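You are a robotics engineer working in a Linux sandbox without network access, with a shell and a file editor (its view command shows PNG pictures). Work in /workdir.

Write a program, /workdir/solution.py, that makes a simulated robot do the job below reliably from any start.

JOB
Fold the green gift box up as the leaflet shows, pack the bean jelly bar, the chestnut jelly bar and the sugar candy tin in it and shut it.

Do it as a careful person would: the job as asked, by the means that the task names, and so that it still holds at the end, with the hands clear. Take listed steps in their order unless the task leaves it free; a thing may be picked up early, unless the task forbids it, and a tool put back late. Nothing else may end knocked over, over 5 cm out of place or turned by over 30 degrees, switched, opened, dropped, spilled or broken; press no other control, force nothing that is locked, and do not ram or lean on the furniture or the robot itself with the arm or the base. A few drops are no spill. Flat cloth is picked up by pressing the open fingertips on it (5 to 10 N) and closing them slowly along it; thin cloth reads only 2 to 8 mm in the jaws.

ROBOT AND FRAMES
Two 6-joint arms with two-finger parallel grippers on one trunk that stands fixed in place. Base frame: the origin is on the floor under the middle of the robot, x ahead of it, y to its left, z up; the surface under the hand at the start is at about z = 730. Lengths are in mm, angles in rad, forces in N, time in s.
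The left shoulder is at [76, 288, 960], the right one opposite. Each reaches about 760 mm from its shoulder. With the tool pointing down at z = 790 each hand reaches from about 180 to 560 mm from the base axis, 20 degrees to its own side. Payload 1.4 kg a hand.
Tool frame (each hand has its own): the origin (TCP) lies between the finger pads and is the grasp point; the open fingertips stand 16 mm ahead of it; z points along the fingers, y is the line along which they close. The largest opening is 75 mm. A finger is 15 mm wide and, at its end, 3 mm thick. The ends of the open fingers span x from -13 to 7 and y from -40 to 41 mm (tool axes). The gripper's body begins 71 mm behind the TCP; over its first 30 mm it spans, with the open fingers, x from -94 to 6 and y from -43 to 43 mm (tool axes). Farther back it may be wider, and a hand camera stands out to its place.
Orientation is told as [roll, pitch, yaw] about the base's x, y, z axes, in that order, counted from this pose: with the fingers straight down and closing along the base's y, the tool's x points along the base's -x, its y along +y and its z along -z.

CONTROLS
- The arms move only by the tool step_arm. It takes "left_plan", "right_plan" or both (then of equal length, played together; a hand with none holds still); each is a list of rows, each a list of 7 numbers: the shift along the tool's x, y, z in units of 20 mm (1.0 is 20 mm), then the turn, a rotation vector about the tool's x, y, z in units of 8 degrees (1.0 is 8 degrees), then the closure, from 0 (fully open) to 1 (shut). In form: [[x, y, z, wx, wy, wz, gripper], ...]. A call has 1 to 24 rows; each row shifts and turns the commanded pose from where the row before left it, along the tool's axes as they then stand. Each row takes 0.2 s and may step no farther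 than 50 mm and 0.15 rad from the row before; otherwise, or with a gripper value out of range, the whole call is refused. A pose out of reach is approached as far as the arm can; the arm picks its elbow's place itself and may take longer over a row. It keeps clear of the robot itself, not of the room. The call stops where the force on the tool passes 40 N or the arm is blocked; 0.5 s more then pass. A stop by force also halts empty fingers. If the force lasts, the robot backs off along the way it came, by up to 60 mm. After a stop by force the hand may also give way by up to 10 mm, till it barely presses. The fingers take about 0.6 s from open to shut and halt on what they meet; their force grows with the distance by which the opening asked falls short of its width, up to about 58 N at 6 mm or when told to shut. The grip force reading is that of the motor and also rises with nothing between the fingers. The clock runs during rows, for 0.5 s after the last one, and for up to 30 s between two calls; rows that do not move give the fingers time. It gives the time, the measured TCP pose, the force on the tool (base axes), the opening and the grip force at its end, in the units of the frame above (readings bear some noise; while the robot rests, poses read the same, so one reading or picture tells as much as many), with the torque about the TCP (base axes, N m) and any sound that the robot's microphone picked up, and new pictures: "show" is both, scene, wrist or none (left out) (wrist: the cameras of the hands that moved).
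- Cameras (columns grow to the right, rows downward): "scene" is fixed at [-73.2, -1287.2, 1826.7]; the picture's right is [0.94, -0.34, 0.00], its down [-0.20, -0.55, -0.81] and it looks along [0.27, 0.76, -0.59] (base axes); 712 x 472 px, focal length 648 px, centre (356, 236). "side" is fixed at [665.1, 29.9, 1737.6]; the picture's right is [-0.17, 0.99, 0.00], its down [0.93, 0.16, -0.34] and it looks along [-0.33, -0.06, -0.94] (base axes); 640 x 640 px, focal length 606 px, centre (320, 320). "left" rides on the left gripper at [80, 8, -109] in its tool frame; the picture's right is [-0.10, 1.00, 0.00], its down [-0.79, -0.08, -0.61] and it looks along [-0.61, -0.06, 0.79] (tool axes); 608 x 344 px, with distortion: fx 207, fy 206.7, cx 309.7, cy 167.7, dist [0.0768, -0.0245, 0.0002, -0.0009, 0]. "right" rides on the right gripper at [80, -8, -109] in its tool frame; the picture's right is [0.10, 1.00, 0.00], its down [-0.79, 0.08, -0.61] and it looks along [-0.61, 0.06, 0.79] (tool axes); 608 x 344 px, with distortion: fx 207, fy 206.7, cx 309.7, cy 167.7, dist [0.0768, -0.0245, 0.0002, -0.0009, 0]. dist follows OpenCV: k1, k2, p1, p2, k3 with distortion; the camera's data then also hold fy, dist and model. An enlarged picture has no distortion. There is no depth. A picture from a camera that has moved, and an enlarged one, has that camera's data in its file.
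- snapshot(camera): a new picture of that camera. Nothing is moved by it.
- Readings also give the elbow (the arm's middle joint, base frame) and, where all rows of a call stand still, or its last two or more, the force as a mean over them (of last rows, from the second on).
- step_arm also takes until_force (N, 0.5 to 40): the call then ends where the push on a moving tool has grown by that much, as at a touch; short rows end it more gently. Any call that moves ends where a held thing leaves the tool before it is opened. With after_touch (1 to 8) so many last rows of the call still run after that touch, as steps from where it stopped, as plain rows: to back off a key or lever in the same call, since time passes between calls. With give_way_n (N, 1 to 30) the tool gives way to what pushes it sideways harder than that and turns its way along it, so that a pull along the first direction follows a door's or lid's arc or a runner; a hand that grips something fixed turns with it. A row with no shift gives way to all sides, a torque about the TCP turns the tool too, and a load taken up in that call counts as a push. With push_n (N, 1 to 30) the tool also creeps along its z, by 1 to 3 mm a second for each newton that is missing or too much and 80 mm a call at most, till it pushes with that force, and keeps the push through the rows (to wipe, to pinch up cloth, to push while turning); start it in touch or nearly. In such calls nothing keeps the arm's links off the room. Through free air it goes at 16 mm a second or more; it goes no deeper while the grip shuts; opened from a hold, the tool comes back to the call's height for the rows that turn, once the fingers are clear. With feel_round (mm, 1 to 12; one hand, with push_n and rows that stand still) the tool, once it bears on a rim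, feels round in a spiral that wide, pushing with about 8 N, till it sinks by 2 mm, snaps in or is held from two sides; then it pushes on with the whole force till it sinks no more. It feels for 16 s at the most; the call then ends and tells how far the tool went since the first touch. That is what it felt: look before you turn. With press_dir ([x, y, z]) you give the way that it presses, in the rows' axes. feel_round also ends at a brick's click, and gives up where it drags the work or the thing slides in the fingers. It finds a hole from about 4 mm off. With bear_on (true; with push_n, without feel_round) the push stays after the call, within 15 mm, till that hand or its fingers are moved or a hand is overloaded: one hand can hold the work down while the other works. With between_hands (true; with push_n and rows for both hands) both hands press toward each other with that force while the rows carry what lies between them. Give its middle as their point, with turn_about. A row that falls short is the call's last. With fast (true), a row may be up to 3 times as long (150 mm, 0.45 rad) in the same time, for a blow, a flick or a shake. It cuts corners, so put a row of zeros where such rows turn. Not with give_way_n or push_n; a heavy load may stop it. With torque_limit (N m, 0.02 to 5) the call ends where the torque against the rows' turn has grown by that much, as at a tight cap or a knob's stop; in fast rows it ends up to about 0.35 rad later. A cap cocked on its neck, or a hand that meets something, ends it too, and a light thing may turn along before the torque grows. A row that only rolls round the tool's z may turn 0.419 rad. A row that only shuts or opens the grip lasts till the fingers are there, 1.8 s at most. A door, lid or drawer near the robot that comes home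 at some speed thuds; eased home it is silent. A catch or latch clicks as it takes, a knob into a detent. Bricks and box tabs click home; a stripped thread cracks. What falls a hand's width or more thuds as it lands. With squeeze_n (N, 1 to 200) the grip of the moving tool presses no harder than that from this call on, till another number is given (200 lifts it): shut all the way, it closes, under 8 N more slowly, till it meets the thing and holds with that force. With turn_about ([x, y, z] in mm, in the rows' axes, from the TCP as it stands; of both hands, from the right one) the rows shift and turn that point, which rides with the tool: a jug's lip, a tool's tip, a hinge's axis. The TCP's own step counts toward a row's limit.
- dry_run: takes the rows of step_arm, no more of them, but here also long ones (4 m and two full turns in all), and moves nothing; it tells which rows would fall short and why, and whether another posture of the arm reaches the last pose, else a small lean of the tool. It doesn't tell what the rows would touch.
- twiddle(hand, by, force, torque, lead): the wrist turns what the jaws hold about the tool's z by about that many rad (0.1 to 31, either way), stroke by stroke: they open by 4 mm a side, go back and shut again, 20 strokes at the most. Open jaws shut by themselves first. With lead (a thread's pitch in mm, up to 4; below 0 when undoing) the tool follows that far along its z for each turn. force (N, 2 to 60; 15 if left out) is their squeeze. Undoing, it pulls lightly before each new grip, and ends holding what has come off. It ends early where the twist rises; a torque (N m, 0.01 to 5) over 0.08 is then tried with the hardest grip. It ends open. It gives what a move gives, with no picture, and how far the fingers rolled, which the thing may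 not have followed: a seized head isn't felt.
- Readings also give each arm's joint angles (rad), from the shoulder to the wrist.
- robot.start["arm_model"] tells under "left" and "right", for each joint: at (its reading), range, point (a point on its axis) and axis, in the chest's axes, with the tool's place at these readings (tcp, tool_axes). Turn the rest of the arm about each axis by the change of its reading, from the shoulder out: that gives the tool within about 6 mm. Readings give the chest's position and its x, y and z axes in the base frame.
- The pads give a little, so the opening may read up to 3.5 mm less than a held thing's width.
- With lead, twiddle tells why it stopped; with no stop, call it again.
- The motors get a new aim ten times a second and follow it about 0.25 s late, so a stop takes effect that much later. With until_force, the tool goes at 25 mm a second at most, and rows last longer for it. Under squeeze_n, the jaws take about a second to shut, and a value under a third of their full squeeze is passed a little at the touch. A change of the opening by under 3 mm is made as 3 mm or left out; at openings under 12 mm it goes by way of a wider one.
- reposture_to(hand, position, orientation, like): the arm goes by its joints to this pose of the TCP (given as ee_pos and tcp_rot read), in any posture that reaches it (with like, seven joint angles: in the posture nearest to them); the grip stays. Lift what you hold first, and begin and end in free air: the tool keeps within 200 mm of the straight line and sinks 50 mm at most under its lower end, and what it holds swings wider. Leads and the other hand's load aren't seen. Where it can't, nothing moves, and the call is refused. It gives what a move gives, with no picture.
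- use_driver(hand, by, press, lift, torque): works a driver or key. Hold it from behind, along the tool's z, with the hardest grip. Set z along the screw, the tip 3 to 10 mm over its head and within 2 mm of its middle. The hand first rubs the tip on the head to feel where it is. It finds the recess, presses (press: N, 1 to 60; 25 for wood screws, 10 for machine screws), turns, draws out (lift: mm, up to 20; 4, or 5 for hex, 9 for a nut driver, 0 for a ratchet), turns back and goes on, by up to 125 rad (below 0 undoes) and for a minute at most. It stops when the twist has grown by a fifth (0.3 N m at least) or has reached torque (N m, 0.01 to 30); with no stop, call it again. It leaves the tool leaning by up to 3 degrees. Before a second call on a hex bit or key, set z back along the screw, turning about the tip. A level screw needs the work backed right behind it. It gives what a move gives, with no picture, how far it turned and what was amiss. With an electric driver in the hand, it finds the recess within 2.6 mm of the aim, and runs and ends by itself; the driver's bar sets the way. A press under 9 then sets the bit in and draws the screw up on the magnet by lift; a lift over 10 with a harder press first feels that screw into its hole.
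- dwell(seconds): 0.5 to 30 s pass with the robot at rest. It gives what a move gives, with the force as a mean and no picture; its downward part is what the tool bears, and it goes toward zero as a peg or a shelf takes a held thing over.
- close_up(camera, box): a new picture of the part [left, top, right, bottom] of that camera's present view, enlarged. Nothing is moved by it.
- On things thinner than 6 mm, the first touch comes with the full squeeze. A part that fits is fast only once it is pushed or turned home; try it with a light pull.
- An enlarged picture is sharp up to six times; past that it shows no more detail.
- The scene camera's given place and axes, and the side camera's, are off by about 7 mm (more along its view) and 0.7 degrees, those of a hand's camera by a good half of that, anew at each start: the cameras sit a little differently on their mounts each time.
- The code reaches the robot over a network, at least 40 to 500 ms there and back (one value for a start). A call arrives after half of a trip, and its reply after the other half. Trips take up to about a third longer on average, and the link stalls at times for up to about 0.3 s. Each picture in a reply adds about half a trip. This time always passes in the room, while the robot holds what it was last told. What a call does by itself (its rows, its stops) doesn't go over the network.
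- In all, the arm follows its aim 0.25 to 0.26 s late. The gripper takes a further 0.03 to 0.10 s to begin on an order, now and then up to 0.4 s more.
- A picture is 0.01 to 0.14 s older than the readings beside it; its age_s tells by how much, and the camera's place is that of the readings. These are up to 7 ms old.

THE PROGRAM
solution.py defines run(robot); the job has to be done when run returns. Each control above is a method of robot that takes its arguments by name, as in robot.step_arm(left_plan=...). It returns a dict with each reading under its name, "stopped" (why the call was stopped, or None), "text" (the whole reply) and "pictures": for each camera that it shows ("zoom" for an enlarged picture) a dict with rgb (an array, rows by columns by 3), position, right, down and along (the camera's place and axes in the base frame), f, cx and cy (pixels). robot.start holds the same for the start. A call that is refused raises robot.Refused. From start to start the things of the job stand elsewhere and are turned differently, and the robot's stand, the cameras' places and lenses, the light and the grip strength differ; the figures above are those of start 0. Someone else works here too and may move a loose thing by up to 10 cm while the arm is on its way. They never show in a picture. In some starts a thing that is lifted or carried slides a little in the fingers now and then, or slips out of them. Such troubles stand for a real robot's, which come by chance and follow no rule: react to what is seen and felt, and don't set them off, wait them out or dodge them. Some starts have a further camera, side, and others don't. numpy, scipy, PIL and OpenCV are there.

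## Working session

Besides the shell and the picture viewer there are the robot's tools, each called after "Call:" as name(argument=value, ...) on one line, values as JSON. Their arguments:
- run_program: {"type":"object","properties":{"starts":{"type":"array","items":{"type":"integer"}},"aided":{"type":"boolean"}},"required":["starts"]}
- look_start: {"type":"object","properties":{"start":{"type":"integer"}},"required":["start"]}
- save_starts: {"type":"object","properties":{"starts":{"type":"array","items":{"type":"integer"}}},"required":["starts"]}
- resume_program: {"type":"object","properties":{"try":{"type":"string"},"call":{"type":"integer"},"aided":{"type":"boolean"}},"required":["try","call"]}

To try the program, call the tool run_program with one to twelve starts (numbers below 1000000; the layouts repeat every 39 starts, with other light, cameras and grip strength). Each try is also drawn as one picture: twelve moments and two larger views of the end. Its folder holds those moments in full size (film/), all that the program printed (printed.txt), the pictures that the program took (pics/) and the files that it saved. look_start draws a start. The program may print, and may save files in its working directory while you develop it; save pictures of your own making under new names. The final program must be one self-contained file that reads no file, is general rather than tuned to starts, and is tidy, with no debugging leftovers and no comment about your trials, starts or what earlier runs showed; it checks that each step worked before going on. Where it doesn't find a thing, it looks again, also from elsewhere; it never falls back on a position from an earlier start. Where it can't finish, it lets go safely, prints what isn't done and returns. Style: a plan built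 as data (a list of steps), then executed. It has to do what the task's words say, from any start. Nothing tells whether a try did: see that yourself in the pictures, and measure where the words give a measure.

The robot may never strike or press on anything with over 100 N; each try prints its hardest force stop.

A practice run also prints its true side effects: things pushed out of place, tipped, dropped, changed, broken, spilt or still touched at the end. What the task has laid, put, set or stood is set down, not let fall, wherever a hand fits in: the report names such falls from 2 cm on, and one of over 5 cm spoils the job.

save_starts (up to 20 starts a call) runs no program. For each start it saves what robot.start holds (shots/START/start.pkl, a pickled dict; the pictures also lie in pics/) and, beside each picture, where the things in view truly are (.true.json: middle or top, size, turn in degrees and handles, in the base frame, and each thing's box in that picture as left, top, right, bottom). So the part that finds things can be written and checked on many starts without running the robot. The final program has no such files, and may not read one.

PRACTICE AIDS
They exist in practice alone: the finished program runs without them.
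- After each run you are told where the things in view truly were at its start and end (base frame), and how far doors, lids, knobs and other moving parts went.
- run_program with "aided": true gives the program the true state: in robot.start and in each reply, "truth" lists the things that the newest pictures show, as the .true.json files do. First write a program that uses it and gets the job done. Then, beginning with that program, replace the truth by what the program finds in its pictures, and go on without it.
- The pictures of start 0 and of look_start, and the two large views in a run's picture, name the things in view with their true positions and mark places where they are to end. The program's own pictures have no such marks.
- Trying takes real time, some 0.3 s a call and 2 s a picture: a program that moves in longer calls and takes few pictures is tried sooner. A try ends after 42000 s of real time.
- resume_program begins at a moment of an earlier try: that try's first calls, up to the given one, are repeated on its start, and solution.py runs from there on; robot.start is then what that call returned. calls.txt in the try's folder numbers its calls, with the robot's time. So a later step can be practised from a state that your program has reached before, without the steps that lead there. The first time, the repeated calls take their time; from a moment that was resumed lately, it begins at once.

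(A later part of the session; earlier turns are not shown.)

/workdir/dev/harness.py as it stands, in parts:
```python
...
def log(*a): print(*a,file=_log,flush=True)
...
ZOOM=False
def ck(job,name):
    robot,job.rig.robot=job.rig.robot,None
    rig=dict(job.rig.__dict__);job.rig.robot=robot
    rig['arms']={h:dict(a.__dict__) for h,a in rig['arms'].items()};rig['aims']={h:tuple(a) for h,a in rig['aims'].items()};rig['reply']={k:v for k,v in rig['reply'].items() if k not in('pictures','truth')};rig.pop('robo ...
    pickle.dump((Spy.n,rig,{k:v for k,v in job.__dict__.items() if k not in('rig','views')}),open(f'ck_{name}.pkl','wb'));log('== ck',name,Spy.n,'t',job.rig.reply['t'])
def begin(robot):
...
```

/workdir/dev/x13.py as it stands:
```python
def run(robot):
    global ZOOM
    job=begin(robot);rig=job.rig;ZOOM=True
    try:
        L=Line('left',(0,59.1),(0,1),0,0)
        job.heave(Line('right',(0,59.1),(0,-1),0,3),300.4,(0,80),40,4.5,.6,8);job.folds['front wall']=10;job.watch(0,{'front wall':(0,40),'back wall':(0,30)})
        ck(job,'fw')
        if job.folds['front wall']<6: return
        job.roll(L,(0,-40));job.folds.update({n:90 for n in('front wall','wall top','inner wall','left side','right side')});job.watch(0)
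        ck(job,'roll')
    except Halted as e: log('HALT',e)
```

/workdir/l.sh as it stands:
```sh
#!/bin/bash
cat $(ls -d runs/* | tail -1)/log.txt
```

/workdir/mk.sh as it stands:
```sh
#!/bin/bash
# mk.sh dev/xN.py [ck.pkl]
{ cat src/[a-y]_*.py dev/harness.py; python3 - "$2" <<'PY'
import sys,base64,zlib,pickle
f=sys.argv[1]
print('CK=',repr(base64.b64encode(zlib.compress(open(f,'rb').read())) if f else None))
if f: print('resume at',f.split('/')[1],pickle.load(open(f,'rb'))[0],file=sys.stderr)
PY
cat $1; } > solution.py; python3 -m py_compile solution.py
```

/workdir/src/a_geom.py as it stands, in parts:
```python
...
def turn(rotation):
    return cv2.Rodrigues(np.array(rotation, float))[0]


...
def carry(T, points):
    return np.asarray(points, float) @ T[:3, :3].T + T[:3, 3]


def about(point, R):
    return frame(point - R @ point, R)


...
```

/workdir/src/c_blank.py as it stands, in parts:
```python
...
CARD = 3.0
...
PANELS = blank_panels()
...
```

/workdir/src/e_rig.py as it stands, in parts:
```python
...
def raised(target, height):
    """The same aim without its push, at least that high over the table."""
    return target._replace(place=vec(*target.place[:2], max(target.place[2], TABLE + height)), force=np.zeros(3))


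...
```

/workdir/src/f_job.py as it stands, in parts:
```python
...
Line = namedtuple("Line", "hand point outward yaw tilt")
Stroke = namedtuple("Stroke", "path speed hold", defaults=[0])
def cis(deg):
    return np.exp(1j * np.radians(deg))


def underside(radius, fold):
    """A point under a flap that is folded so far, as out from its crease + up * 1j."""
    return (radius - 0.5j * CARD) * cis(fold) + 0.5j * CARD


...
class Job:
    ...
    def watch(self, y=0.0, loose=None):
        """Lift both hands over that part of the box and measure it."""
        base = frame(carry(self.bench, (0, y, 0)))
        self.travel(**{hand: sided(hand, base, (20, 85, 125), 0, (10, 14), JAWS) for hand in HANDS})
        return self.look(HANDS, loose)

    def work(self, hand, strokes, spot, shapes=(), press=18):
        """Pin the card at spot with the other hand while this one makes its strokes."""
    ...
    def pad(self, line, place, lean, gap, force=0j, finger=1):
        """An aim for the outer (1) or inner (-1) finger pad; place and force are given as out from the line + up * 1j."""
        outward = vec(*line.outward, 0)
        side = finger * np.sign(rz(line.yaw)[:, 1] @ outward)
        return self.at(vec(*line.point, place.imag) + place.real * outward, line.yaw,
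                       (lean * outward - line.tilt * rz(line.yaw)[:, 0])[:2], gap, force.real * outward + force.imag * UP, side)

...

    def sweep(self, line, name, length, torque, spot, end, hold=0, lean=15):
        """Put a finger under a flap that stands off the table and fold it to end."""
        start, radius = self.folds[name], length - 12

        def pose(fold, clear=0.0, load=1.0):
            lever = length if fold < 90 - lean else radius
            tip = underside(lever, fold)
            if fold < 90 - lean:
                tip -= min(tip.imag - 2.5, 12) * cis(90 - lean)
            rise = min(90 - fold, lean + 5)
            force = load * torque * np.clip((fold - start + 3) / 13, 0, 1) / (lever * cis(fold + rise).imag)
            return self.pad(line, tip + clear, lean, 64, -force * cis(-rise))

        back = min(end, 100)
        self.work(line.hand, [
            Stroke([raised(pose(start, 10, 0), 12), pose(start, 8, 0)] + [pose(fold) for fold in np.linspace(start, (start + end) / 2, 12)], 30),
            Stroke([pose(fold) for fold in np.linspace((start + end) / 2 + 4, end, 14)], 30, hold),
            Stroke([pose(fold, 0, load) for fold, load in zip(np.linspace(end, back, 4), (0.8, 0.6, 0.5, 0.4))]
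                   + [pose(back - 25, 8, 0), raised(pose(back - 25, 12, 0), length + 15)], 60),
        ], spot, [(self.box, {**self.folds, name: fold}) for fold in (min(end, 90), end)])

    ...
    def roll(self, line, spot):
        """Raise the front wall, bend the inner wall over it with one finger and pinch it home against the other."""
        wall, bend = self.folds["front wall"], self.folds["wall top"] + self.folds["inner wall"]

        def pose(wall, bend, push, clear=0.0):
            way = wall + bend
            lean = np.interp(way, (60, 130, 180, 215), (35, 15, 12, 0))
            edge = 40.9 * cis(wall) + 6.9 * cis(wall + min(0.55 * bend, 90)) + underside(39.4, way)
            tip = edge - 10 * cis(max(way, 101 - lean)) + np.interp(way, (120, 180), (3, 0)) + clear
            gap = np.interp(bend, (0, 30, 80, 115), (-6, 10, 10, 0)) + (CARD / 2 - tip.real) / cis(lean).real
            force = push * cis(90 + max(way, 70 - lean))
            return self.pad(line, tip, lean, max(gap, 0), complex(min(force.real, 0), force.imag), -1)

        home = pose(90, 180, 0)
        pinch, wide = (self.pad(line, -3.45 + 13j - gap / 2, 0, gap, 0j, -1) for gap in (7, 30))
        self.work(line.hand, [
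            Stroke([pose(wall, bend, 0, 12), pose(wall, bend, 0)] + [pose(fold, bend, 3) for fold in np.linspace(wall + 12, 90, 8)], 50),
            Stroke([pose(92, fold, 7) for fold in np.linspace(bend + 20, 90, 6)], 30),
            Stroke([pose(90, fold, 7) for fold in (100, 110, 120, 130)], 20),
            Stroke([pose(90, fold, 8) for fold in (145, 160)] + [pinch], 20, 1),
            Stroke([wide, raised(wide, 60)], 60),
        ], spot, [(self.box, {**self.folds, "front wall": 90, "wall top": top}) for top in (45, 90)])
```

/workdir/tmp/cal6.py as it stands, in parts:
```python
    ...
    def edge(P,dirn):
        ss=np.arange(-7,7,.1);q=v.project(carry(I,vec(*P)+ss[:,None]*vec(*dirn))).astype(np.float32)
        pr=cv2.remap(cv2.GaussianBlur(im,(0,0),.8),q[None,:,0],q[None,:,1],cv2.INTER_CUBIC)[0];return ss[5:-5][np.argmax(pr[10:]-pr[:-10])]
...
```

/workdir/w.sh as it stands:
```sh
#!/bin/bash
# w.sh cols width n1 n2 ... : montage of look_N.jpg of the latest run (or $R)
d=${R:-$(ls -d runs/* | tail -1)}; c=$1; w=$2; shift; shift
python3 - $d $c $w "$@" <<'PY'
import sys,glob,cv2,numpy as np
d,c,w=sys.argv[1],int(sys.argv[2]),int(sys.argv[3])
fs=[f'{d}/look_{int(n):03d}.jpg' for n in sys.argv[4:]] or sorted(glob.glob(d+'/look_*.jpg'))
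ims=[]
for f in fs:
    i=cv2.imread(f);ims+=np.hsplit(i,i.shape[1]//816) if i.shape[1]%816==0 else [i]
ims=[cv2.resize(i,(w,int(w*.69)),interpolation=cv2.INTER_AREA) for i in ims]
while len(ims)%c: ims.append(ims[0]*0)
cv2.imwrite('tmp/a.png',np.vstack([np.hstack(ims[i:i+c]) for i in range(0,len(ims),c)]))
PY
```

```bash
cd /workdir
python3 - <<'E'
s=open('src/f_job.py').read()
a=s.index('    def sweep(')
s=s[:a]+'''    def rock(self, wall, name, spot, angle, thickness=CARD, follow=0.7):
        """Pin a lying flap and tip the box over its crease by a standing wall, so that the crease takes a set."""
        pivot, axis = carry(self.box, PANELS[name][1]), -self.box[:3, :3] @ np.radians(PANELS[name][2])

        def pose(tip, gap, height=22):
            target = self.pad(wall, height * 1j, 0, gap, finger=0)
            return target._replace(place=carry(about(pivot, turn(tip * axis)), target.place),
                                   axes=turn(follow * tip * axis) @ target.axes)

        shut, rest = thickness - 2.2, angle / 4
        self.work(wall.hand, [
            Stroke([pose(0, 44, 55), pose(0, 44), pose(0, shut)], 50, 0.5),
            Stroke([pose(tip, shut) for tip in np.linspace(0, angle, 6)[1:]], 60, 1),
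            Stroke([pose(tip, shut) for tip in np.linspace(angle, rest, 4)[1:]] + [pose(rest, 30), pose(rest, 30, 60)], 70),
        ], spot, [(about(pivot, turn(angle * axis)) @ self.box, self.folds)], 14)

'''+s[a:]
open('src/f_job.py','w').write(s)
E
sed -i "s/job.heave(Line('right',(0,59.1),(0,-1),0,3),300.4,(0,80),40,4.5,.6,8)/job.rock(Line('right',(-82,-35),(-1,0),90,30),'front wall',(-10,76),42)/; s/,'back wall':(0,30)//" dev/x13.py
./mk.sh dev/x13.py runs/040_start17/ck_ears.pkl && python3 dev/mock.py -v
```

```text
   posture left 8 30 [-10.  30.]
call 181 {'right RBE': (6, array([  8., -20., -20.]))}
== ck fw 192 t 458.7
   posture right 15 0 [-10. -20.]
call 207 {'hands': 10}
== ck roll 209 t 489.4
mock ok t=489resume at 040_start17 178
```

Call:
resume_program(try="040_start17", call=178, aided=true)

```text
start 17: the program ran to its end; ended at 501 s after 32 calls; force stops 0; side effects: none; picture: runs/043_start17/film.png
truly, at the start (base frame, mm): green gift box middle [393.0, 41.0, 731.0], turned -78.0 degrees; bean jelly bar middle [400.0, 340.0, 739.0], turned -83.0 degrees; green gift box inside top [394.0, 41.0, 733.0], turned -78.0 degrees; chestnut jelly bar middle [511.0, 240.0, 739.0], turned -125.0 degrees; sugar candy tin middle [324.0, -154.0, 739.0], turned -108.0 degrees; green gift box inner wall middle [268.0, 15.0, 731.0], turned to -0.0 degrees (shut 90.0, open 0.0); green gift box wall top middle [291.0, 20.0, 731.0], turned to -0.0 degrees (shut 90.0, open 0.0); green gift box front wall middle [315.0, 25.0, 731.0], turned to -0.0 degrees (shut 90.0, open 0.0); green gift box right front ear middle [333.0, -75.0, 731.0], turned to -0.0 degrees (shut 90.0, open 0.0); green gift box left side middle [372.0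, 141.0, 731.0], turned to 0.0 degrees (shut 90.0, open 0.0); green gift box left back ear middle [450.0, 157.0, 731.0], turned to 0.0 degrees (shut 90.0, open 0.0); green gift box left front ear middle [293.0, 124.0, 731.0], turned to -0.0 degrees (shut 90.0, open 0.0); green gift box right side middle [413.0, -59.0, 731.0], turned to 0.0 degrees (shut 90.0, open 0.0); green gift box left lid wing middle [528.0, 162.0, 731.0], turned to 0.0 degrees (shut 90.0, open 0.0); green gift box back wall middle [471.0, 57.0, 731.0], turned to -0.0 degrees (shut 90.0, open 0.0); green gift box right back ear middle [491.0, -43.0, 731.0], turned to 0.0 degrees (shut 90.0, open 0.0)
truly, at the end (base frame, mm): green gift box middle [408.0, 37.0, 732.0], turned -168.0 degrees; bean jelly bar middle [400.0, 340.0, 739.0], turned -83.0 degrees; green gift box inside top [408.0, 35.0, 733.0], turned -168.0 degrees; chestnut jelly bar middle [511.0, 240.0, 739.0], turned -125.0 degrees; sugar candy tin middle [312.0, -158.0, 739.0], turned -107.0 degrees; green gift box inner wall middle [387.0, 140.0, 782.0], turned to 1.4 degrees (shut 90.0, open 0.0); green gift box wall top middle [390.0, 124.0, 764.0], turned to 1.4 degrees (shut 90.0, open 0.0); green gift box left back ear middle [483.0, -6.0, 758.0], turned to 88.8 degrees (shut 90.0, open 0.0); green gift box left front ear middle [459.0, 104.0, 759.0], turned to 89.0 degrees (shut 90.0, open 0.0); green gift box right back ear middle [360.0, -33.0, 755.0], turned to 82.1 degrees (shut 90.0, open 0.0); green gift box front wall middle [393.0, 108.0, 747.0], turned to 46.5 degrees (shut 90.0, open 0.0); green gift box back wall middle [424.0, -42.0, 732.0], turned to -0.0 degrees (shut 90.0, open 0.0); green gift box left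 side middle [494.0, 54.0, 751.0], turned to 72.9 degrees (shut 90.0, open 0.0); green gift box right side middle [325.0, 20.0, 752.0], turned to 81.7 degrees (shut 90.0, open 0.0); green gift box right front ear middle [339.0, 81.0, 755.0], turned to 86.1 degrees (shut 90.0, open 0.0); green gift box lid middle [439.0, -115.0, 732.0], turned to 0.4 degrees (shut 90.0, open 0.0)
truly, parts that move: green gift box inner wall turns from 90 (shut) to 0 (open) degrees: -0 at the start, -0 to 6.7 on the way, 1.4 at the end; green gift box wall top turns from 90 (shut) to 0 (open) degrees: -0 at the start, -0 to 7.7 on the way, 1.4 at the end; green gift box front wall turns from 90 (shut) to 0 (open) degrees: -0 at the start, -0 to 88.5 on the way, 46.5 at the end; green gift box right front ear turns from 90 (shut) to 0 (open) degrees: -0 at the start, -0 to 89.3 on the way, 86.1 at the end; green gift box left side turns from 90 (shut) to 0 (open) degrees: 0 at the start, 0 to 72.9 on the way, 72.9 at the end; green gift box left back ear turns from 90 (shut) to 0 (open) degrees: 0 at the start, 0 to 88.9 on the way, 88.8 at the end; green gift box left front ear turns from 90 (shut) to 0 (open) degrees: -0 at the start, -0 to 89.2 on the way, 89 at the end; green gift box right side turns from 90 (shut) to 0 (open) degrees: 0 at the start, 0 to 90.3 on the way, 81.7 at the end
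```

```bash
cd /workdir && ./l.sh; ./w.sh 4 400
```

```text
   posture left 8 30 [-10.  30.]
    181 right at [ 35.1 -83.   22.3] aim [ 35.  -82.   22.3] F [-0.8 -0.   0.7] gap 2.0
  zoom 183 ([400.0, 76.0, 732.0], -76.0, 0) RBE82 RFE86 RS90 LFE89 LS73
    185 right at [  9.3 -82.2  69.8] aim [ -3.1 -82.   80. ] F [ 3.7 -0.8 -2.3] gap 2.0
  zoom 186 ([398.0, 84.0, 763.0], -76.0, 32) FW32 RBE82 RFE86 RS90 LFE89 LS73
    188 right at [ 23.5 -82.1  76.7] aim [ 22.7 -82.   76.5] F [-2.4  4.  -0.4] gap 30.0
  zoom 189 ([399.0, 76.0, 738.0], -76.0, 7) FW7 RBE82 RFE86 RS83 LFE89 LS73 LBE89
  look 193 hit 505/40 box [385.   73.9 729.7] [ -0.    0.  -76.9] ([400.0, 74.0, 732.0], -77.0, 0) FW9(10) LS74(73) LFE88(89) LBE88(89) RS83(83) RFE85(86) RBE83(82)
== ck fw 193 t 464.2
   posture right 15 0 [-10. -20.]
    196 left at [-54.   -0.5  84.1] aim [-61.2  -0.1  79.1] F [-2. -2.  1.] gap 0.0
  zoom 197 ([400.0, 74.0, 731.0], -77.0, 0) FW88 WT8 RBE82 RFE89 IW7 RS82 LFE89 LS73 LBE89
    198 left at [-40.8  -6.1  32. ] aim [-22.8  -0.   47.5] F [-0.5  1.1  0.8] gap 47.2
  zoom 199 ([400.0, 74.0, 731.0], -77.0, 0) FW64 WT2 RBE82 RFE86 RS82 LFE89 LS73 LBE89
    200 left at [-41.2  -4.2  18.6] aim [-29.1  -0.   27.2] F [-1.5 -0.6  0.4] gap 31.5
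  zoom 201 ([400.0, 74.0, 731.0], -77.0, 0) FW78 WT3 RBE82 RFE87 IW3 RS82 LFE89 LS73 LBE89
    202 left at [-57.7  -4.4  13.5] aim [-52.2  -0.   13.3] F [ 0.1  1.  -0.6] gap 7.5
  zoom 203 ([400.0, 74.0, 731.0], -77.0, 0) FW83 WT3 RBE82 RFE88 IW2 RS82 LFE89 LS73 LBE89
    205 left at [-45.   -2.4  59.6] aim [-40.7  -0.1  60.3] F [-0.2  0.8 -0.6] gap 29.6
  zoom 206 ([400.0, 74.0, 731.0], -77.0, 0) FW77 WT3 RBE82 RFE87 IW3 RS82 LFE89 LS73 LBE89
  look 210 hit 288/78 box [392.  37. 730.] [  0.1  -0.  -78.4] ([408.0, 37.0, 732.0], -78.0, 0) FW90(46) WT90(1) IW90(1) LS89(73) LFE88(89) LBE87(89) RS84(82) RFE85(86) RBE84(82)
== ck roll 210 t 500.3
```

```bash
cd /workdir; ./w.sh 3 480 186 197 199
```

```text
(no output)
```

View /workdir/tmp/a.png

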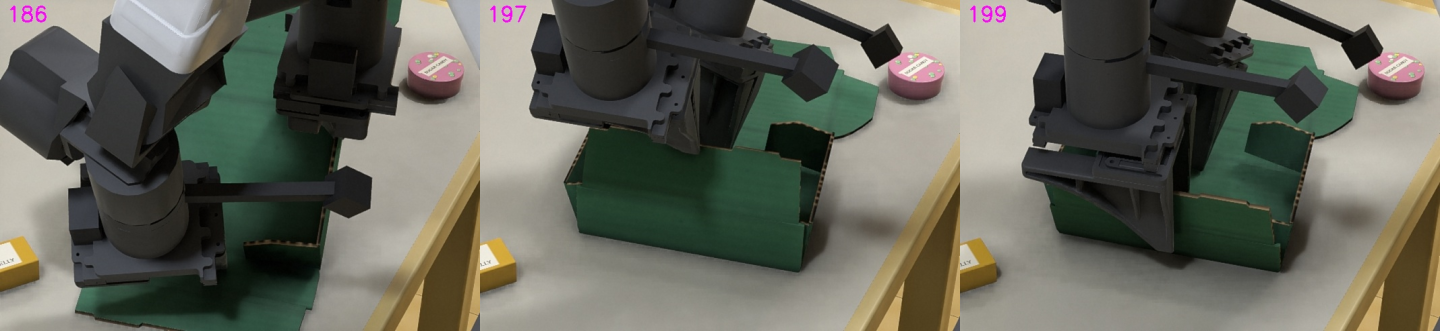

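```bash
cd /workdir && python3 - <<'E'
s=open('src/f_job.py').read()
s=s.replace("tip = edge - 10 * cis(max(way, 101 - lean))","tip = edge - min(14, edge.imag - 3) * cis(max(way, 101 - lean))")
a=s.index("        home = pose(90, 180, 0)")
s=s[:a]+'''        pinch, wide = (self.pad(line, -3.45 + 16j - gap / 2, 0, gap, 0j, -1) for gap in (7, 30))
        self.work(line.hand, [
            Stroke([pose(wall, bend, 0, 12), pose(wall, bend, 0)] + [pose(fold, bend, 1) for fold in np.linspace(wall + 12, 90, 8)], 50),
            Stroke([pose(90, 12, 2.5), pose(90, 26, 4.5), pose(90, 45, 5)], 30),
            Stroke([pose(90, fold, 5) for fold in (60, 75, 90)], 30),
            Stroke([pose(90, fold, 5.5) for fold in (100, 110, 120, 130)], 20),
            Stroke([pose(90, fold, 6) for fold in (145, 160)] + [pinch], 20, 1),
            Stroke([wide, raised(wide, 60)], 60),
        ], spot, [(self.box, {**self.folds, "front wall": 90, "wall top": top}) for top in (45, 90)])
'''
open('src/f_job.py','w').write(s)
E
cat > dev/x14.py <<'E'
def run(robot):
    global ZOOM
    job=begin(robot);rig=job.rig;ZOOM=True
    try:
        L=Line('left',(0,59.1),(0,1),0,0)
        job.roll(L,(0,-40));job.folds.update({n:90 for n in('front wall','wall top','inner wall','left side','right side')});job.watch(0)
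        ck(job,'roll')
    except Halted as e: log('HALT',e)
E
./mk.sh dev/x14.py runs/043_start17/ck_fw.pkl && python3 dev/mock.py -v
```

```text
   posture right 15 0 [-10. -20.]
call 210 {'hands': 8}
== ck roll 212 t 496.0
mock ok t=496resume at 043_start17 193
```

Call:
resume_program(try="043_start17", call=193, aided=true)

```text
start 17: the program ran to its end; ended at 503 s after 20 calls; force stops 0; side effects: none; picture: runs/044_start17/film.png
truly, at the start (base frame, mm): green gift box middle [393.0, 41.0, 731.0], turned -78.0 degrees; bean jelly bar middle [400.0, 340.0, 739.0], turned -83.0 degrees; green gift box inside top [394.0, 41.0, 733.0], turned -78.0 degrees; chestnut jelly bar middle [511.0, 240.0, 739.0], turned -125.0 degrees; sugar candy tin middle [324.0, -154.0, 739.0], turned -108.0 degrees; green gift box inner wall middle [268.0, 15.0, 731.0], turned to -0.0 degrees (shut 90.0, open 0.0); green gift box wall top middle [291.0, 20.0, 731.0], turned to -0.0 degrees (shut 90.0, open 0.0); green gift box front wall middle [315.0, 25.0, 731.0], turned to -0.0 degrees (shut 90.0, open 0.0); green gift box right front ear middle [333.0, -75.0, 731.0], turned to -0.0 degrees (shut 90.0, open 0.0); green gift box left side middle [372.0, 141.0, 731.0], turned to 0.0 degrees (shut 90.0, open 0.0); green gift box left back ear middle [450.0, 157.0, 731.0], turned to 0.0 degrees (shut 90.0, open 0.0); green gift box left front ear middle [293.0, 124.0, 731.0], turned to -0.0 degrees (shut 90.0, open 0.0); green gift box right side middle [413.0, -59.0, 731.0], turned to 0.0 degrees (shut 90.0, open 0.0); green gift box left lid wing middle [528.0, 162.0, 731.0], turned to 0.0 degrees (shut 90.0, open 0.0); green gift box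 back wall middle [471.0, 57.0, 731.0], turned to -0.0 degrees (shut 90.0, open 0.0); green gift box right back ear middle [491.0, -43.0, 731.0], turned to 0.0 degrees (shut 90.0, open 0.0)
truly, at the end (base frame, mm): green gift box middle [408.0, 42.0, 732.0], turned -167.0 degrees; bean jelly bar middle [400.0, 340.0, 739.0], turned -83.0 degrees; green gift box inside top [408.0, 40.0, 733.0], turned -167.0 degrees; chestnut jelly bar middle [511.0, 240.0, 739.0], turned -125.0 degrees; sugar candy tin middle [312.0, -158.0, 739.0], turned -107.0 degrees; green gift box inner wall middle [390.0, 118.0, 791.0], turned to 7.1 degrees (shut 90.0, open 0.0); green gift box wall top middle [389.0, 123.0, 768.0], turned to 43.4 degrees (shut 90.0, open 0.0); green gift box left back ear middle [480.0, 1.0, 755.0], turned to 88.8 degrees (shut 90.0, open 0.0); green gift box right back ear middle [362.0, -30.0, 755.0], turned to 82.1 degrees (shut 90.0, open 0.0); green gift box left front ear middle [453.0, 110.0, 756.0], turned to 89.0 degrees (shut 90.0, open 0.0); green gift box front wall middle [391.0, 111.0, 748.0], turned to 52.4 degrees (shut 90.0, open 0.0); green gift box back wall middle [426.0, -36.0, 731.0], turned to -0.0 degrees (shut 90.0, open 0.0); green gift box left side middle [490.0, 61.0, 752.0], turned to 81.0 degrees (shut 90.0, open 0.0); green gift box right side middle [326.0, 22.0, 752.0], turned to 82.7 degrees (shut 90.0, open 0.0); green gift box right front ear middle [337.0, 84.0, 755.0], turned to 86.1 degrees (shut 90.0, open 0.0); green gift box lid middle [443.0, -109.0, 732.0], turned to 0.1 degrees (shut 90.0, open 0.0)
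truly, parts that move: green gift box inner wall turns from 90 (shut) to 0 (open) degrees: -0 at the start, -0 to 19.5 on the way, 7.1 at the end; green gift box wall top turns from 90 (shut) to 0 (open) degrees: -0 at the start, -0 to 77 on the way, 43.4 at the end; green gift box front wall turns from 90 (shut) to 0 (open) degrees: -0 at the start, -0 to 94.1 on the way, 52.4 at the end; green gift box right front ear turns from 90 (shut) to 0 (open) degrees: -0 at the start, -0 to 125.1 on the way, 86.1 at the end; green gift box left side turns from 90 (shut) to 0 (open) degrees: 0 at the start, 0 to 86.1 on the way, 81 at the end; green gift box left back ear turns from 90 (shut) to 0 (open) degrees: 0 at the start, 0 to 88.9 on the way, 88.8 at the end; green gift box left front ear turns from 90 (shut) to 0 (open) degrees: -0 at the start, -0 to 114.3 on the way, 89 at the end; green gift box right side turns from 90 (shut) to 0 (open) degrees: 0 at the start, 0 to 90.3 on the way, 82.7 at the end
```

```bash
cd /workdir && ./l.sh; ./w.sh 4 400
```

```text
   posture right 15 0 [-10. -20.]
    196 left at [-63.7  -1.7  76.5] aim [-61.5  -0.1  75.1] F [-2.  -1.7  0.5] gap 0.0
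  zoom 198 ([400.0, 74.0, 731.0], -77.0, 0) IW6 WT7 RBE82 LBE89 FW83 RS82 LS73 RFE88 LFE89
    199 left at [-36.3  -0.9  73. ] aim [-41.6  -0.1  68. ] F [-2.8 -1.   3.7] gap 30.0
  zoom 200 ([400.0, 74.0, 731.0], -77.0, 0) IW13 WT22 RBE82 LBE89 FW94 RS81 LS73 RFE125 LFE104
    201 left at [-24.9  -0.8  53.5] aim [-28.5  -0.   48.7] F [ 0.9 -1.   4.8] gap 40.0
  zoom 202 ([400.0, 74.0, 731.0], -77.0, 0) IW13 WT59 RBE82 LBE89 FW93 RS80 LS79 RFE108 LFE112
    203 left at [-23.1  -1.2  45.2] aim [-32.1  -0.   29.7] F [ 0.8  1.6 10.4] gap 29.2
  zoom 204 ([400.0, 74.0, 731.0], -77.0, 0) IW19 WT67 RBE82 LBE89 FW92 RS84 LS84 RFE108 LFE114
    205 left at [-43.    0.4  43. ] aim [-52.2  -0.   16.3] F [ 0.3  0.3 11.8] gap 8.2
  zoom 206 ([400.0, 74.0, 731.0], -77.0, 0) IW10 WT77 RBE82 LBE89 FW91 RS86 LS86 RFE107 LFE109
    208 left at [-42.8   0.1  63.1] aim [-40.7  -0.1  60.3] F [0.5 0.6 0.4] gap 29.9
  zoom 209 ([400.0, 74.0, 731.0], -77.0, 0) IW9 WT54 RBE82 LBE89 FW82 RS83 LS81 RFE88 LFE89
  look 213 hit 327/49 box [392.5  42.5 730. ] [ -0.    0.1 -77.1] ([408.0, 42.0, 732.0], -77.0, 0) FW90(52) WT90(43) IW90(7) LS83(81) LFE88(89) LBE88(89) RS84(83) RFE86(86) RBE84(82)
== ck roll 213 t 502.3
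```

```bash
cd /workdir; python3 - <<'E'
s=open('src/f_job.py').read()
a=s.index("        def pose(wall, bend, push, clear=0.0):")
s=s[:a]+'''        def pose(wall, bend, force, clear=0.0):
            way, top = wall + bend, underside(40.9, wall)
            lean = np.interp(way, (60, 130, 165, 205), (35, 20, 20, 0))
            edge = 40.9 * cis(wall) + 6.9 * cis(wall + min(0.75 * bend, 90)) + underside(39.4, way)
            tip = edge - min(13, edge.imag - 3) * cis(max(way, 101 - lean)) + np.interp(way, (120, 180), (3, 0)) + clear
            gap = np.interp(bend, (0, 30, 70, 110), (-6, 10, 6, 0)) + (top - tip).real / cis(lean).real
            return self.pad(line, tip, lean, max(gap, 0), force, -1)

        pinch, wide = (self.pad(line, -3.45 + 15j - gap / 2, 0, gap, 0j, -1) for gap in (7, 30))
        self.work(line.hand, [
            Stroke([pose(wall, bend, 0j, 12), pose(wall, bend, 0j)] + [pose(fold, bend, -1) for fold in np.linspace(wall + 12, 90, 8)]
                   + [pose(90, 12, -2.5), pose(90, 26, -4 - 2j), pose(90, 45, -3 - 4j)], 40),
            Stroke([pose(90, 65, -1 - 5j), pose(84, 70, 1.5 - 4.5j)], 30),
            Stroke([pose(84, 80, 1.5 - 5.5j), pose(85, 95, 1.5 - 7j)], 30),
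            Stroke([pose(87, 110, -7j), pose(89, 130, -6.5j)], 20),
            Stroke([pose(90, 145, -5j), pose(90, 160, -3j), pinch], 20, 1),
            Stroke([wide, raised(wide, 60)], 60),
        ], spot, [(self.box, {**self.folds, "front wall": 90, "wall top": top}) for top in (45, 90)])
'''
open('src/f_job.py','w').write(s)
E
./mk.sh dev/x14.py runs/043_start17/ck_fw.pkl && python3 dev/mock.py -v
```

```text
   posture right 15 0 [-10. -20.]
call 211 {'hands': 8}
== ck roll 213 t 496.8999999999999
mock ok t=497resume at 043_start17 193
```

Call:
resume_program(try="043_start17", call=193, aided=true)

```text
start 17: the program ran to its end; ended at 504 s after 21 calls; force stops 0; side effects: none; picture: runs/045_start17/film.png
truly, at the start (base frame, mm): green gift box middle [393.0, 41.0, 731.0], turned -78.0 degrees; bean jelly bar middle [400.0, 340.0, 739.0], turned -83.0 degrees; green gift box inside top [394.0, 41.0, 733.0], turned -78.0 degrees; chestnut jelly bar middle [511.0, 240.0, 739.0], turned -125.0 degrees; sugar candy tin middle [324.0, -154.0, 739.0], turned -108.0 degrees; green gift box inner wall middle [268.0, 15.0, 731.0], turned to -0.0 degrees (shut 90.0, open 0.0); green gift box wall top middle [291.0, 20.0, 731.0], turned to -0.0 degrees (shut 90.0, open 0.0); green gift box front wall middle [315.0, 25.0, 731.0], turned to -0.0 degrees (shut 90.0, open 0.0); green gift box right front ear middle [333.0, -75.0, 731.0], turned to -0.0 degrees (shut 90.0, open 0.0); green gift box left side middle [372.0, 141.0, 731.0], turned to 0.0 degrees (shut 90.0, open 0.0); green gift box left back ear middle [450.0, 157.0, 731.0], turned to 0.0 degrees (shut 90.0, open 0.0); green gift box left front ear middle [293.0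, 124.0, 731.0], turned to -0.0 degrees (shut 90.0, open 0.0); green gift box right side middle [413.0, -59.0, 731.0], turned to 0.0 degrees (shut 90.0, open 0.0); green gift box left lid wing middle [528.0, 162.0, 731.0], turned to 0.0 degrees (shut 90.0, open 0.0); green gift box back wall middle [471.0, 57.0, 731.0], turned to -0.0 degrees (shut 90.0, open 0.0); green gift box right back ear middle [491.0, -43.0, 731.0], turned to 0.0 degrees (shut 90.0, open 0.0)
truly, at the end (base frame, mm): green gift box middle [410.0, 38.0, 732.0], turned -167.0 degrees; bean jelly bar middle [400.0, 340.0, 739.0], turned -83.0 degrees; green gift box inside top [411.0, 36.0, 733.0], turned -167.0 degrees; chestnut jelly bar middle [511.0, 240.0, 739.0], turned -125.0 degrees; sugar candy tin middle [312.0, -158.0, 739.0], turned -107.0 degrees; green gift box inner wall middle [392.0, 116.0, 791.0], turned to 1.5 degrees (shut 90.0, open 0.0); green gift box wall top middle [392.0, 119.0, 768.0], turned to 43.6 degrees (shut 90.0, open 0.0); green gift box right back ear middle [364.0, -33.0, 755.0], turned to 82.1 degrees (shut 90.0, open 0.0); green gift box left back ear middle [483.0, -3.0, 755.0], turned to 88.8 degrees (shut 90.0, open 0.0); green gift box left front ear middle [455.0, 106.0, 756.0], turned to 89.0 degrees (shut 90.0, open 0.0); green gift box front wall middle [394.0, 108.0, 748.0], turned to 53.4 degrees (shut 90.0, open 0.0); green gift box back wall middle [428.0, -40.0, 732.0], turned to -0.0 degrees (shut 90.0, open 0.0); green gift box right side middle [328.0, 19.0, 752.0], turned to 82.7 degrees (shut 90.0, open 0.0); green gift box left side middle [493.0, 57.0, 752.0], turned to 81.0 degrees (shut 90.0, open 0.0); green gift box right front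 ear middle [340.0, 81.0, 755.0], turned to 86.0 degrees (shut 90.0, open 0.0); green gift box lid middle [445.0, -112.0, 732.0], turned to 0.0 degrees (shut 90.0, open 0.0)
truly, parts that move: green gift box inner wall turns from 90 (shut) to 0 (open) degrees: -0 at the start, -0 to 13 on the way, 1.5 at the end; green gift box wall top turns from 90 (shut) to 0 (open) degrees: -0 at the start, -0 to 78.5 on the way, 43.6 at the end; green gift box front wall turns from 90 (shut) to 0 (open) degrees: -0 at the start, -0 to 93.5 on the way, 53.4 at the end; green gift box right front ear turns from 90 (shut) to 0 (open) degrees: -0 at the start, -0 to 117.9 on the way, 86 at the end; green gift box left side turns from 90 (shut) to 0 (open) degrees: 0 at the start, 0 to 86 on the way, 81 at the end; green gift box left back ear turns from 90 (shut) to 0 (open) degrees: 0 at the start, 0 to 88.9 on the way, 88.8 at the end; green gift box left front ear turns from 90 (shut) to 0 (open) degrees: -0 at the start, -0 to 114.4 on the way, 89 at the end; green gift box right side turns from 90 (shut) to 0 (open) degrees: 0 at the start, 0 to 86 on the way, 82.7 at the end
```

```bash
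cd /workdir && ./l.sh; ./w.sh 4 400
```

```text
   posture right 15 0 [-10. -20.]
    197 left at [-33.4  -0.4  72.8] aim [-39.9  -0.1  68.2] F [-1.7 -0.6  3.2] gap 31.7
  zoom 199 ([400.0, 74.0, 731.0], -77.0, 0) IW13 WT27 RBE82 LBE89 FW93 RS81 LS73 RFE118 LFE101
    200 left at [-47.5  -2.   59. ] aim [-36.6  -0.1  60.2] F [-1.8 -0.4  5.6] gap 37.1
  zoom 201 ([400.0, 74.0, 731.0], -77.0, 0) IW8 WT32 RBE82 LBE89 FW92 RS81 LS74 RFE106 LFE99
    202 left at [-40.8  -3.3  48.1] aim [-29.9  -0.   46.9] F [-3.2 -2.2  9.4] gap 37.1
  zoom 203 ([400.0, 74.0, 731.0], -77.0, 0) IW10 WT58 RBE82 LBE89 FW94 RS81 LS79 RFE117 LFE110
    204 left at [-39.3  -2.8  44.7] aim [-31.5  -0.   27.4] F [-3.4 -0.6 14. ] gap 30.6
  zoom 205 ([400.0, 74.0, 731.0], -77.0, 0) IW10 WT67 RBE82 LBE89 FW93 RS82 LS82 RFE114 LFE113
    206 left at [-42.3  -1.4  42.7] aim [-52.2  -0.   15.3] F [-0.8 -1.1 11.6] gap 7.5
  zoom 207 ([400.0, 74.0, 731.0], -77.0, 0) IW7 WT78 RBE82 LBE89 FW92 RS86 LS86 RFE114 LFE114
    209 left at [-45.6  -1.4  62.3] aim [-40.7  -0.1  60.3] F [ 2.7  2.2 -1.1] gap 30.4
  zoom 210 ([400.0, 74.0, 731.0], -77.0, 0) IW3 WT53 RBE82 LBE89 FW85 RS83 LS81 RFE89 LFE89
  look 214 hit 329/37 box [395.1  38.9 730. ] [ -0.    0.  -77.2] ([410.0, 38.0, 732.0], -77.0, 0) FW90(53) WT90(44) IW90(2) LS83(81) LFE89(89) LBE90(89) RS83(83) RFE86(86) RBE84(82)
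== ck roll 214 t 503.5
```

```bash
cd /workdir; python3 - <<'E'
s=open('src/f_job.py').read()
a=s.index("        def pose(wall, bend, force, clear=0.0):")
s=s[:a]+'''        def pose(wall, bend, push, clear=0.0):
            way, top = wall + bend, underside(40.9, wall)
            lean = np.interp(way, (60, 130, 180, 210), (35, 20, 18, 0))
            edge = 40.9 * cis(wall) + 6.9 * cis(wall + min(0.8 * bend, 90)) + underside(39.4, way)
            tip = edge - min(13, edge.imag - 3) * cis(max(way, 101 - lean)) + np.interp(way, (120, 180), (3, 0)) + clear
            gap = np.interp(bend, (0, 30, 80, 120), (-6, 10, 6, 0)) + (top - tip).real / cis(lean).real
            force = push * cis(90 + max(way, 90))
            return self.pad(line, tip, lean, max(gap, 0), complex(min(force.real, 0), force.imag), -1)

        pinch, wide = (self.pad(line, -3.45 + 15j - gap / 2, 0, gap, 0j, -1) for gap in (7, 30))
        self.work(line.hand, [
            Stroke([pose(wall, bend, 0, 12), pose(wall, bend, 0)] + [pose(fold, bend, 1) for fold in np.linspace(wall + 12, 90, 8)]
                   + [pose(90, 12, 2.5), pose(90, 26, 4.5), pose(90, 45, 5.2), pose(90, 60, 5.6), pose(90, 75, 6), pose(90, 90, 7)], 40),
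            Stroke([pose(86, 70, 2), pose(80, 50, 0)], 30),
            Stroke([pose(86, 75, 3.5), pose(88, 90, 6), pose(88, 100, 7)], 30),
            Stroke([pose(89, 115, 7.5), pose(90, 130, 7.5)], 20),
            Stroke([pose(90, 145, 7.5), pose(90, 160, 7.5), pinch], 20, 1),
            Stroke([wide, raised(wide, 60)], 60),
        ], spot, [(self.box, {**self.folds, "front wall": 90, "wall top": top}) for top in (45, 90)])
'''
open('src/f_job.py','w').write(s)
E
./mk.sh dev/x14.py runs/043_start17/ck_fw.pkl && python3 dev/mock.py -v
```

```text
   posture right 15 0 [-10. -20.]
call 211 {'hands': 8}
== ck roll 213 t 499.5
mock ok t=500resume at 043_start17 193
```

Call:
resume_program(try="043_start17", call=193, aided=true)

```text
start 17: the program ran to its end; ended at 506 s after 21 calls; force stops 0; side effects: none; picture: runs/046_start17/film.png
truly, at the start (base frame, mm): green gift box middle [393.0, 41.0, 731.0], turned -78.0 degrees; bean jelly bar middle [400.0, 340.0, 739.0], turned -83.0 degrees; green gift box inside top [394.0, 41.0, 733.0], turned -78.0 degrees; chestnut jelly bar middle [511.0, 240.0, 739.0], turned -125.0 degrees; sugar candy tin middle [324.0, -154.0, 739.0], turned -108.0 degrees; green gift box inner wall middle [268.0, 15.0, 731.0], turned to -0.0 degrees (shut 90.0, open 0.0); green gift box wall top middle [291.0, 20.0, 731.0], turned to -0.0 degrees (shut 90.0, open 0.0); green gift box front wall middle [315.0, 25.0, 731.0], turned to -0.0 degrees (shut 90.0, open 0.0); green gift box right front ear middle [333.0, -75.0, 731.0], turned to -0.0 degrees (shut 90.0, open 0.0); green gift box left side middle [372.0, 141.0, 731.0], turned to 0.0 degrees (shut 90.0, open 0.0); green gift box left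 back ear middle [450.0, 157.0, 731.0], turned to 0.0 degrees (shut 90.0, open 0.0); green gift box left front ear middle [293.0, 124.0, 731.0], turned to -0.0 degrees (shut 90.0, open 0.0); green gift box right side middle [413.0, -59.0, 731.0], turned to 0.0 degrees (shut 90.0, open 0.0); green gift box left lid wing middle [528.0, 162.0, 731.0], turned to 0.0 degrees (shut 90.0, open 0.0); green gift box back wall middle [471.0, 57.0, 731.0], turned to -0.0 degrees (shut 90.0, open 0.0); green gift box right back ear middle [491.0, -43.0, 731.0], turned to 0.0 degrees (shut 90.0, open 0.0)
truly, at the end (base frame, mm): green gift box middle [400.0, 74.0, 732.0], turned -167.0 degrees; bean jelly bar middle [400.0, 340.0, 739.0], turned -83.0 degrees; green gift box inside top [400.0, 72.0, 733.0], turned -167.0 degrees; chestnut jelly bar middle [511.0, 240.0, 739.0], turned -125.0 degrees; sugar candy tin middle [312.0, -158.0, 739.0], turned -107.0 degrees; green gift box inner wall middle [384.0, 139.0, 783.0], turned to 34.3 degrees (shut 90.0, open 0.0); green gift box wall top middle [381.0, 155.0, 767.0], turned to 54.8 degrees (shut 90.0, open 0.0); green gift box left front ear middle [445.0, 143.0, 756.0], turned to 86.9 degrees (shut 90.0, open 0.0); green gift box front wall middle [383.0, 144.0, 748.0], turned to 51.0 degrees (shut 90.0, open 0.0); green gift box left back ear middle [473.0, 33.0, 755.0], turned to 88.9 degrees (shut 90.0, open 0.0); green gift box right back ear middle [354.0, 2.0, 755.0], turned to 82.1 degrees (shut 90.0, open 0.0); green gift box back wall middle [418.0, -4.0, 731.0], turned to -0.0 degrees (shut 90.0, open 0.0); green gift box left side middle [482.0, 93.0, 752.0], turned to 81.0 degrees (shut 90.0, open 0.0);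 green gift box lid middle [435.0, -77.0, 732.0], turned to 0.0 degrees (shut 90.0, open 0.0); green gift box right front ear middle [330.0, 116.0, 755.0], turned to 86.1 degrees (shut 90.0, open 0.0); green gift box right side middle [318.0, 54.0, 752.0], turned to 82.8 degrees (shut 90.0, open 0.0)
truly, parts that move: green gift box inner wall turns from 90 (shut) to 0 (open) degrees: -0 at the start, -0 to 65.9 on the way, 34.3 at the end; green gift box wall top turns from 90 (shut) to 0 (open) degrees: -0 at the start, -0 to 98 on the way, 54.8 at the end; green gift box front wall turns from 90 (shut) to 0 (open) degrees: -0 at the start, -0 to 91.7 on the way, 51 at the end; green gift box right front ear turns from 90 (shut) to 0 (open) degrees: -0 at the start, -0 to 100.9 on the way, 86.1 at the end; green gift box left side turns from 90 (shut) to 0 (open) degrees: 0 at the start, 0 to 90.5 on the way, 81 at the end; green gift box left back ear turns from 90 (shut) to 0 (open) degrees: 0 at the start, 0 to 88.9 on the way, 88.9 at the end; green gift box left front ear turns from 90 (shut) to 0 (open) degrees: -0 at the start, -0 to 110.6 on the way, 86.9 at the end; green gift box right side turns from 90 (shut) to 0 (open) degrees: 0 at the start, 0 to 90.5 on the way, 82.8 at the end
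```

```bash
cd /workdir && ./l.sh; ./w.sh 4 400
```

```text
   posture right 15 0 [-10. -20.]
    197 left at [-23.   -0.2  50.7] aim [-26.1  -0.   46.4] F [ 0.4 -1.   8.3] gap 39.9
  zoom 199 ([400.0, 74.0, 731.0], -77.0, 0) IW18 WT59 RBE82 LBE89 FW92 RS82 LS80 RFE101 LFE111
    200 left at [-48.8   0.1  72.7] aim [-49.4  -0.1  69.3] F [-0.9  2.8  1. ] gap 28.5
  zoom 201 ([400.0, 74.0, 731.0], -77.0, 0) IW10 WT42 RBE82 LBE89 FW78 RS82 LS80 RFE87 LFE89
    202 left at [-25.3  -0.3  41.4] aim [-27.4  -0.   42. ] F [-2.3 -2.9  5.9] gap 39.8
  zoom 203 ([400.0, 74.0, 731.0], -77.0, 0) IW18 WT76 RBE82 LBE89 FW90 RS86 LS86 RFE99 LFE99
    204 left at [-30.3  -0.1  29.2] aim [-31.   -0.   26.9] F [-0.4 -1.2  7.2] gap 29.6
  zoom 205 ([400.0, 74.0, 731.0], -77.0, 0) IW21 WT98 RBE82 LBE89 FW90 RS90 LS90 RFE92 LFE93
    206 left at [-48.3  -0.1  25.7] aim [-52.2  -0.   15.3] F [-1.4  0.4  3.7] gap 15.3
  zoom 207 ([400.0, 74.0, 732.0], -77.0, 0) IW65 WT92 RBE82 LBE89 FW90 RS89 LS90 RFE90 LFE90
    209 left at [-39.8  -1.1  61.4] aim [-40.7  -0.1  60.3] F [-0.7  0.7 -0.6] gap 30.2
  zoom 210 ([400.0, 74.0, 731.0], -77.0, 0) IW34 WT55 RBE82 LBE89 FW51 RS83 LS81 RFE86 LFE87
  look 214 hit 327/73 box [385.2  73.8 730. ] [ -0.    0.1 -77. ] ([400.0, 74.0, 732.0], -77.0, 0) FW89(51) WT90(55) IW90(34) LS83(81) LFE87(87) LBE88(89) RS90(83) RFE85(86) RBE81(82)
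== ck roll 214 t 505.1
```

```bash
cd /workdir; python3 - <<'E'
s=open('src/f_job.py').read()
s=s.replace('''        pinch, wide = (self.pad(line, -3.45 + 15j - gap / 2, 0, gap, 0j, -1) for gap in (7, 30))
''','''        def astride(gap, outer=CARD / 2, force=0j):
            return self.pad(line, outer - gap + 6j, 0, gap, force, -1)

''').replace('''            Stroke([pose(89, 115, 7.5), pose(90, 130, 7.5)], 20),
            Stroke([pose(90, 145, 7.5), pose(90, 160, 7.5), pinch], 20, 1),
            Stroke([wide, raised(wide, 60)], 60),
''','''            Stroke([pose(89, 115, 7.5), pose(90, 130, 8.5), astride(28, force=-8j), astride(24, force=-2j)], 20),
            Stroke([astride(7, 0)], 20, 1),
            Stroke([astride(30, 11), raised(astride(30, 11), 60)], 60),
''')
open('src/f_job.py','w').write(s)
E
./mk.sh dev/x14.py runs/043_start17/ck_fw.pkl && python3 dev/mock.py -v
```

```text
   posture right 15 0 [-10. -20.]
call 205 {'left LFE': (6, array([-32.,   8., -20.]))}
call 211 {'hands': 8}
== ck roll 213 t 500.29999999999995
mock ok t=500resume at 043_start17 193
```

Call:
resume_program(try="043_start17", call=193, aided=true)

```text
start 17: the program ran to its end; ended at 506 s after 21 calls; force stops 0; side effects: none; picture: runs/047_start17/film.png
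truly, at the start (base frame, mm): green gift box middle [393.0, 41.0, 731.0], turned -78.0 degrees; bean jelly bar middle [400.0, 340.0, 739.0], turned -83.0 degrees; green gift box inside top [394.0, 41.0, 733.0], turned -78.0 degrees; chestnut jelly bar middle [511.0, 240.0, 739.0], turned -125.0 degrees; sugar candy tin middle [324.0, -154.0, 739.0], turned -108.0 degrees; green gift box inner wall middle [268.0, 15.0, 731.0], turned to -0.0 degrees (shut 90.0, open 0.0); green gift box wall top middle [291.0, 20.0, 731.0], turned to -0.0 degrees (shut 90.0, open 0.0); green gift box front wall middle [315.0, 25.0, 731.0], turned to -0.0 degrees (shut 90.0, open 0.0); green gift box right front ear middle [333.0, -75.0, 731.0], turned to -0.0 degrees (shut 90.0, open 0.0); green gift box left side middle [372.0, 141.0, 731.0], turned to 0.0 degrees (shut 90.0, open 0.0); green gift box left back ear middle [450.0, 157.0, 731.0], turned to 0.0 degrees (shut 90.0, open 0.0); green gift box left front ear middle [293.0, 124.0, 731.0], turned to -0.0 degrees (shut 90.0, open 0.0); green gift box right side middle [413.0, -59.0, 731.0], turned to 0.0 degrees (shut 90.0, open 0.0); green gift box left lid wing middle [528.0, 162.0, 731.0], turned to 0.0 degrees (shut 90.0, open 0.0); green gift box back wall middle [471.0, 57.0, 731.0], turned to -0.0 degrees (shut 90.0, open 0.0); green gift box right back ear middle [491.0, -43.0, 731.0], turned to 0.0 degrees (shut 90.0, open 0.0)
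truly, at the end (base frame, mm): green gift box middle [400.0, 74.0, 732.0], turned -167.0 degrees; bean jelly bar middle [400.0, 340.0, 739.0], turned -83.0 degrees; green gift box inside top [400.0, 72.0, 733.0], turned -167.0 degrees; chestnut jelly bar middle [511.0, 240.0, 739.0], turned -125.0 degrees; sugar candy tin middle [312.0, -158.0, 739.0], turned -107.0 degrees; green gift box inner wall middle [385.0, 136.0, 775.0], turned to 62.9 degrees (shut 90.0, open 0.0); green gift box wall top middle [380.0, 156.0, 767.0], turned to 51.3 degrees (shut 90.0, open 0.0); green gift box left front ear middle [444.0, 143.0, 756.0], turned to 87.5 degrees (shut 90.0, open 0.0); green gift box front wall middle [383.0, 144.0, 748.0], turned to 50.8 degrees (shut 90.0, open 0.0); green gift box left back ear middle [472.0, 33.0, 755.0], turned to 88.9 degrees (shut 90.0, open 0.0); green gift box right back ear middle [354.0, 2.0, 755.0], turned to 82.1 degrees (shut 90.0, open 0.0); green gift box back wall middle [418.0, -4.0, 732.0], turned to -0.0 degrees (shut 90.0, open 0.0); green gift box left side middle [482.0, 93.0, 752.0], turned to 81.2 degrees (shut 90.0, open 0.0); green gift box lid middle [435.0, -76.0, 732.0], turned to 0.0 degrees (shut 90.0, open 0.0); green gift box right front ear middle [329.0, 116.0, 755.0], turned to 86.1 degrees (shut 90.0, open 0.0); green gift box right side middle [318.0, 54.0, 752.0], turned to 82.8 degrees (shut 90.0, open 0.0)
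truly, parts that move: green gift box inner wall turns from 90 (shut) to 0 (open) degrees: -0 at the start, -0 to 108.9 on the way, 62.9 at the end; green gift box wall top turns from 90 (shut) to 0 (open) degrees: -0 at the start, -0 to 94 on the way, 51.3 at the end; green gift box front wall turns from 90 (shut) to 0 (open) degrees: -0 at the start, -0 to 91.7 on the way, 50.8 at the end; green gift box right front ear turns from 90 (shut) to 0 (open) degrees: -0 at the start, -0 to 101 on the way, 86.1 at the end; green gift box left side turns from 90 (shut) to 0 (open) degrees: 0 at the start, 0 to 89.6 on the way, 81.2 at the end; green gift box left back ear turns from 90 (shut) to 0 (open) degrees: 0 at the start, 0 to 88.9 on the way, 88.9 at the end; green gift box left front ear turns from 90 (shut) to 0 (open) degrees: -0 at the start, -0 to 110.2 on the way, 87.5 at the end; green gift box right side turns from 90 (shut) to 0 (open) degrees: 0 at the start, 0 to 89.7 on the way, 82.8 at the end
```

```bash
cd /workdir && ./l.sh; ./w.sh 4 400
```

```text
   posture right 15 0 [-10. -20.]
    197 left at [-22.5  -1.   51.2] aim [-26.1  -0.   46.4] F [-0.4  0.1  7.9] gap 40.0
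  zoom 199 ([400.0, 74.0, 731.0], -77.0, 0) IW17 WT60 RBE82 LBE89 FW92 RS82 LS80 RFE101 LFE110
    200 left at [-49.1   0.6  73.6] aim [-49.4  -0.1  69.3] F [ 0.7  2.7 -1.3] gap 28.6
  zoom 201 ([400.0, 74.0, 731.0], -77.0, 0) IW7 WT41 RBE82 LBE89 FW80 RS82 LS80 RFE88 LFE89
    202 left at [-25.7  -0.2  41.9] aim [-27.4  -0.   42. ] F [-1.1 -0.7  5. ] gap 38.9
  zoom 203 ([400.0, 74.0, 731.0], -77.0, 0) IW16 WT77 RBE82 LBE89 FW91 RS87 LS87 RFE99 LFE100
    204 left at [-37.1   0.7   4.4] aim [-36.6  -0.    6.3] F [-0.2  0.9 -0.6] gap 23.7
  zoom 205 ([400.0, 74.0, 731.0], -77.0, 0) IW65 WT94 RBE82 LBE89 FW88 RS90 LS90 RFE90 LFE90
    206 left at [-51.6   0.6   5. ] aim [-52.1  -0.    6.3] F [ 1.7  1.5 -0.3] gap 8.5
  zoom 207 ([400.0, 74.0, 731.0], -77.0, 0) IW109 WT71 RBE82 LBE89 FW90 RS88 LS88 RFE90 LFE90
    209 left at [-40.    0.3  62.1] aim [-40.1  -0.1  60.3] F [-0.4  0.3 -1. ] gap 30.3
  zoom 210 ([400.0, 74.0, 731.0], -77.0, 0) IW108 WT70 RBE82 LBE89 FW90 RS88 LS88 RFE90 LFE90
  look 214 hit 321/73 box [384.9  74.2 730. ] [ -0.    0.1 -76.9] ([400.0, 74.0, 732.0], -77.0, 0) FW90(51) WT90(51) IW90(63) LS83(81) LFE88(88) LBE88(89) RS89(83) RFE85(86) RBE81(82)
== ck roll 214 t 505.6
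```

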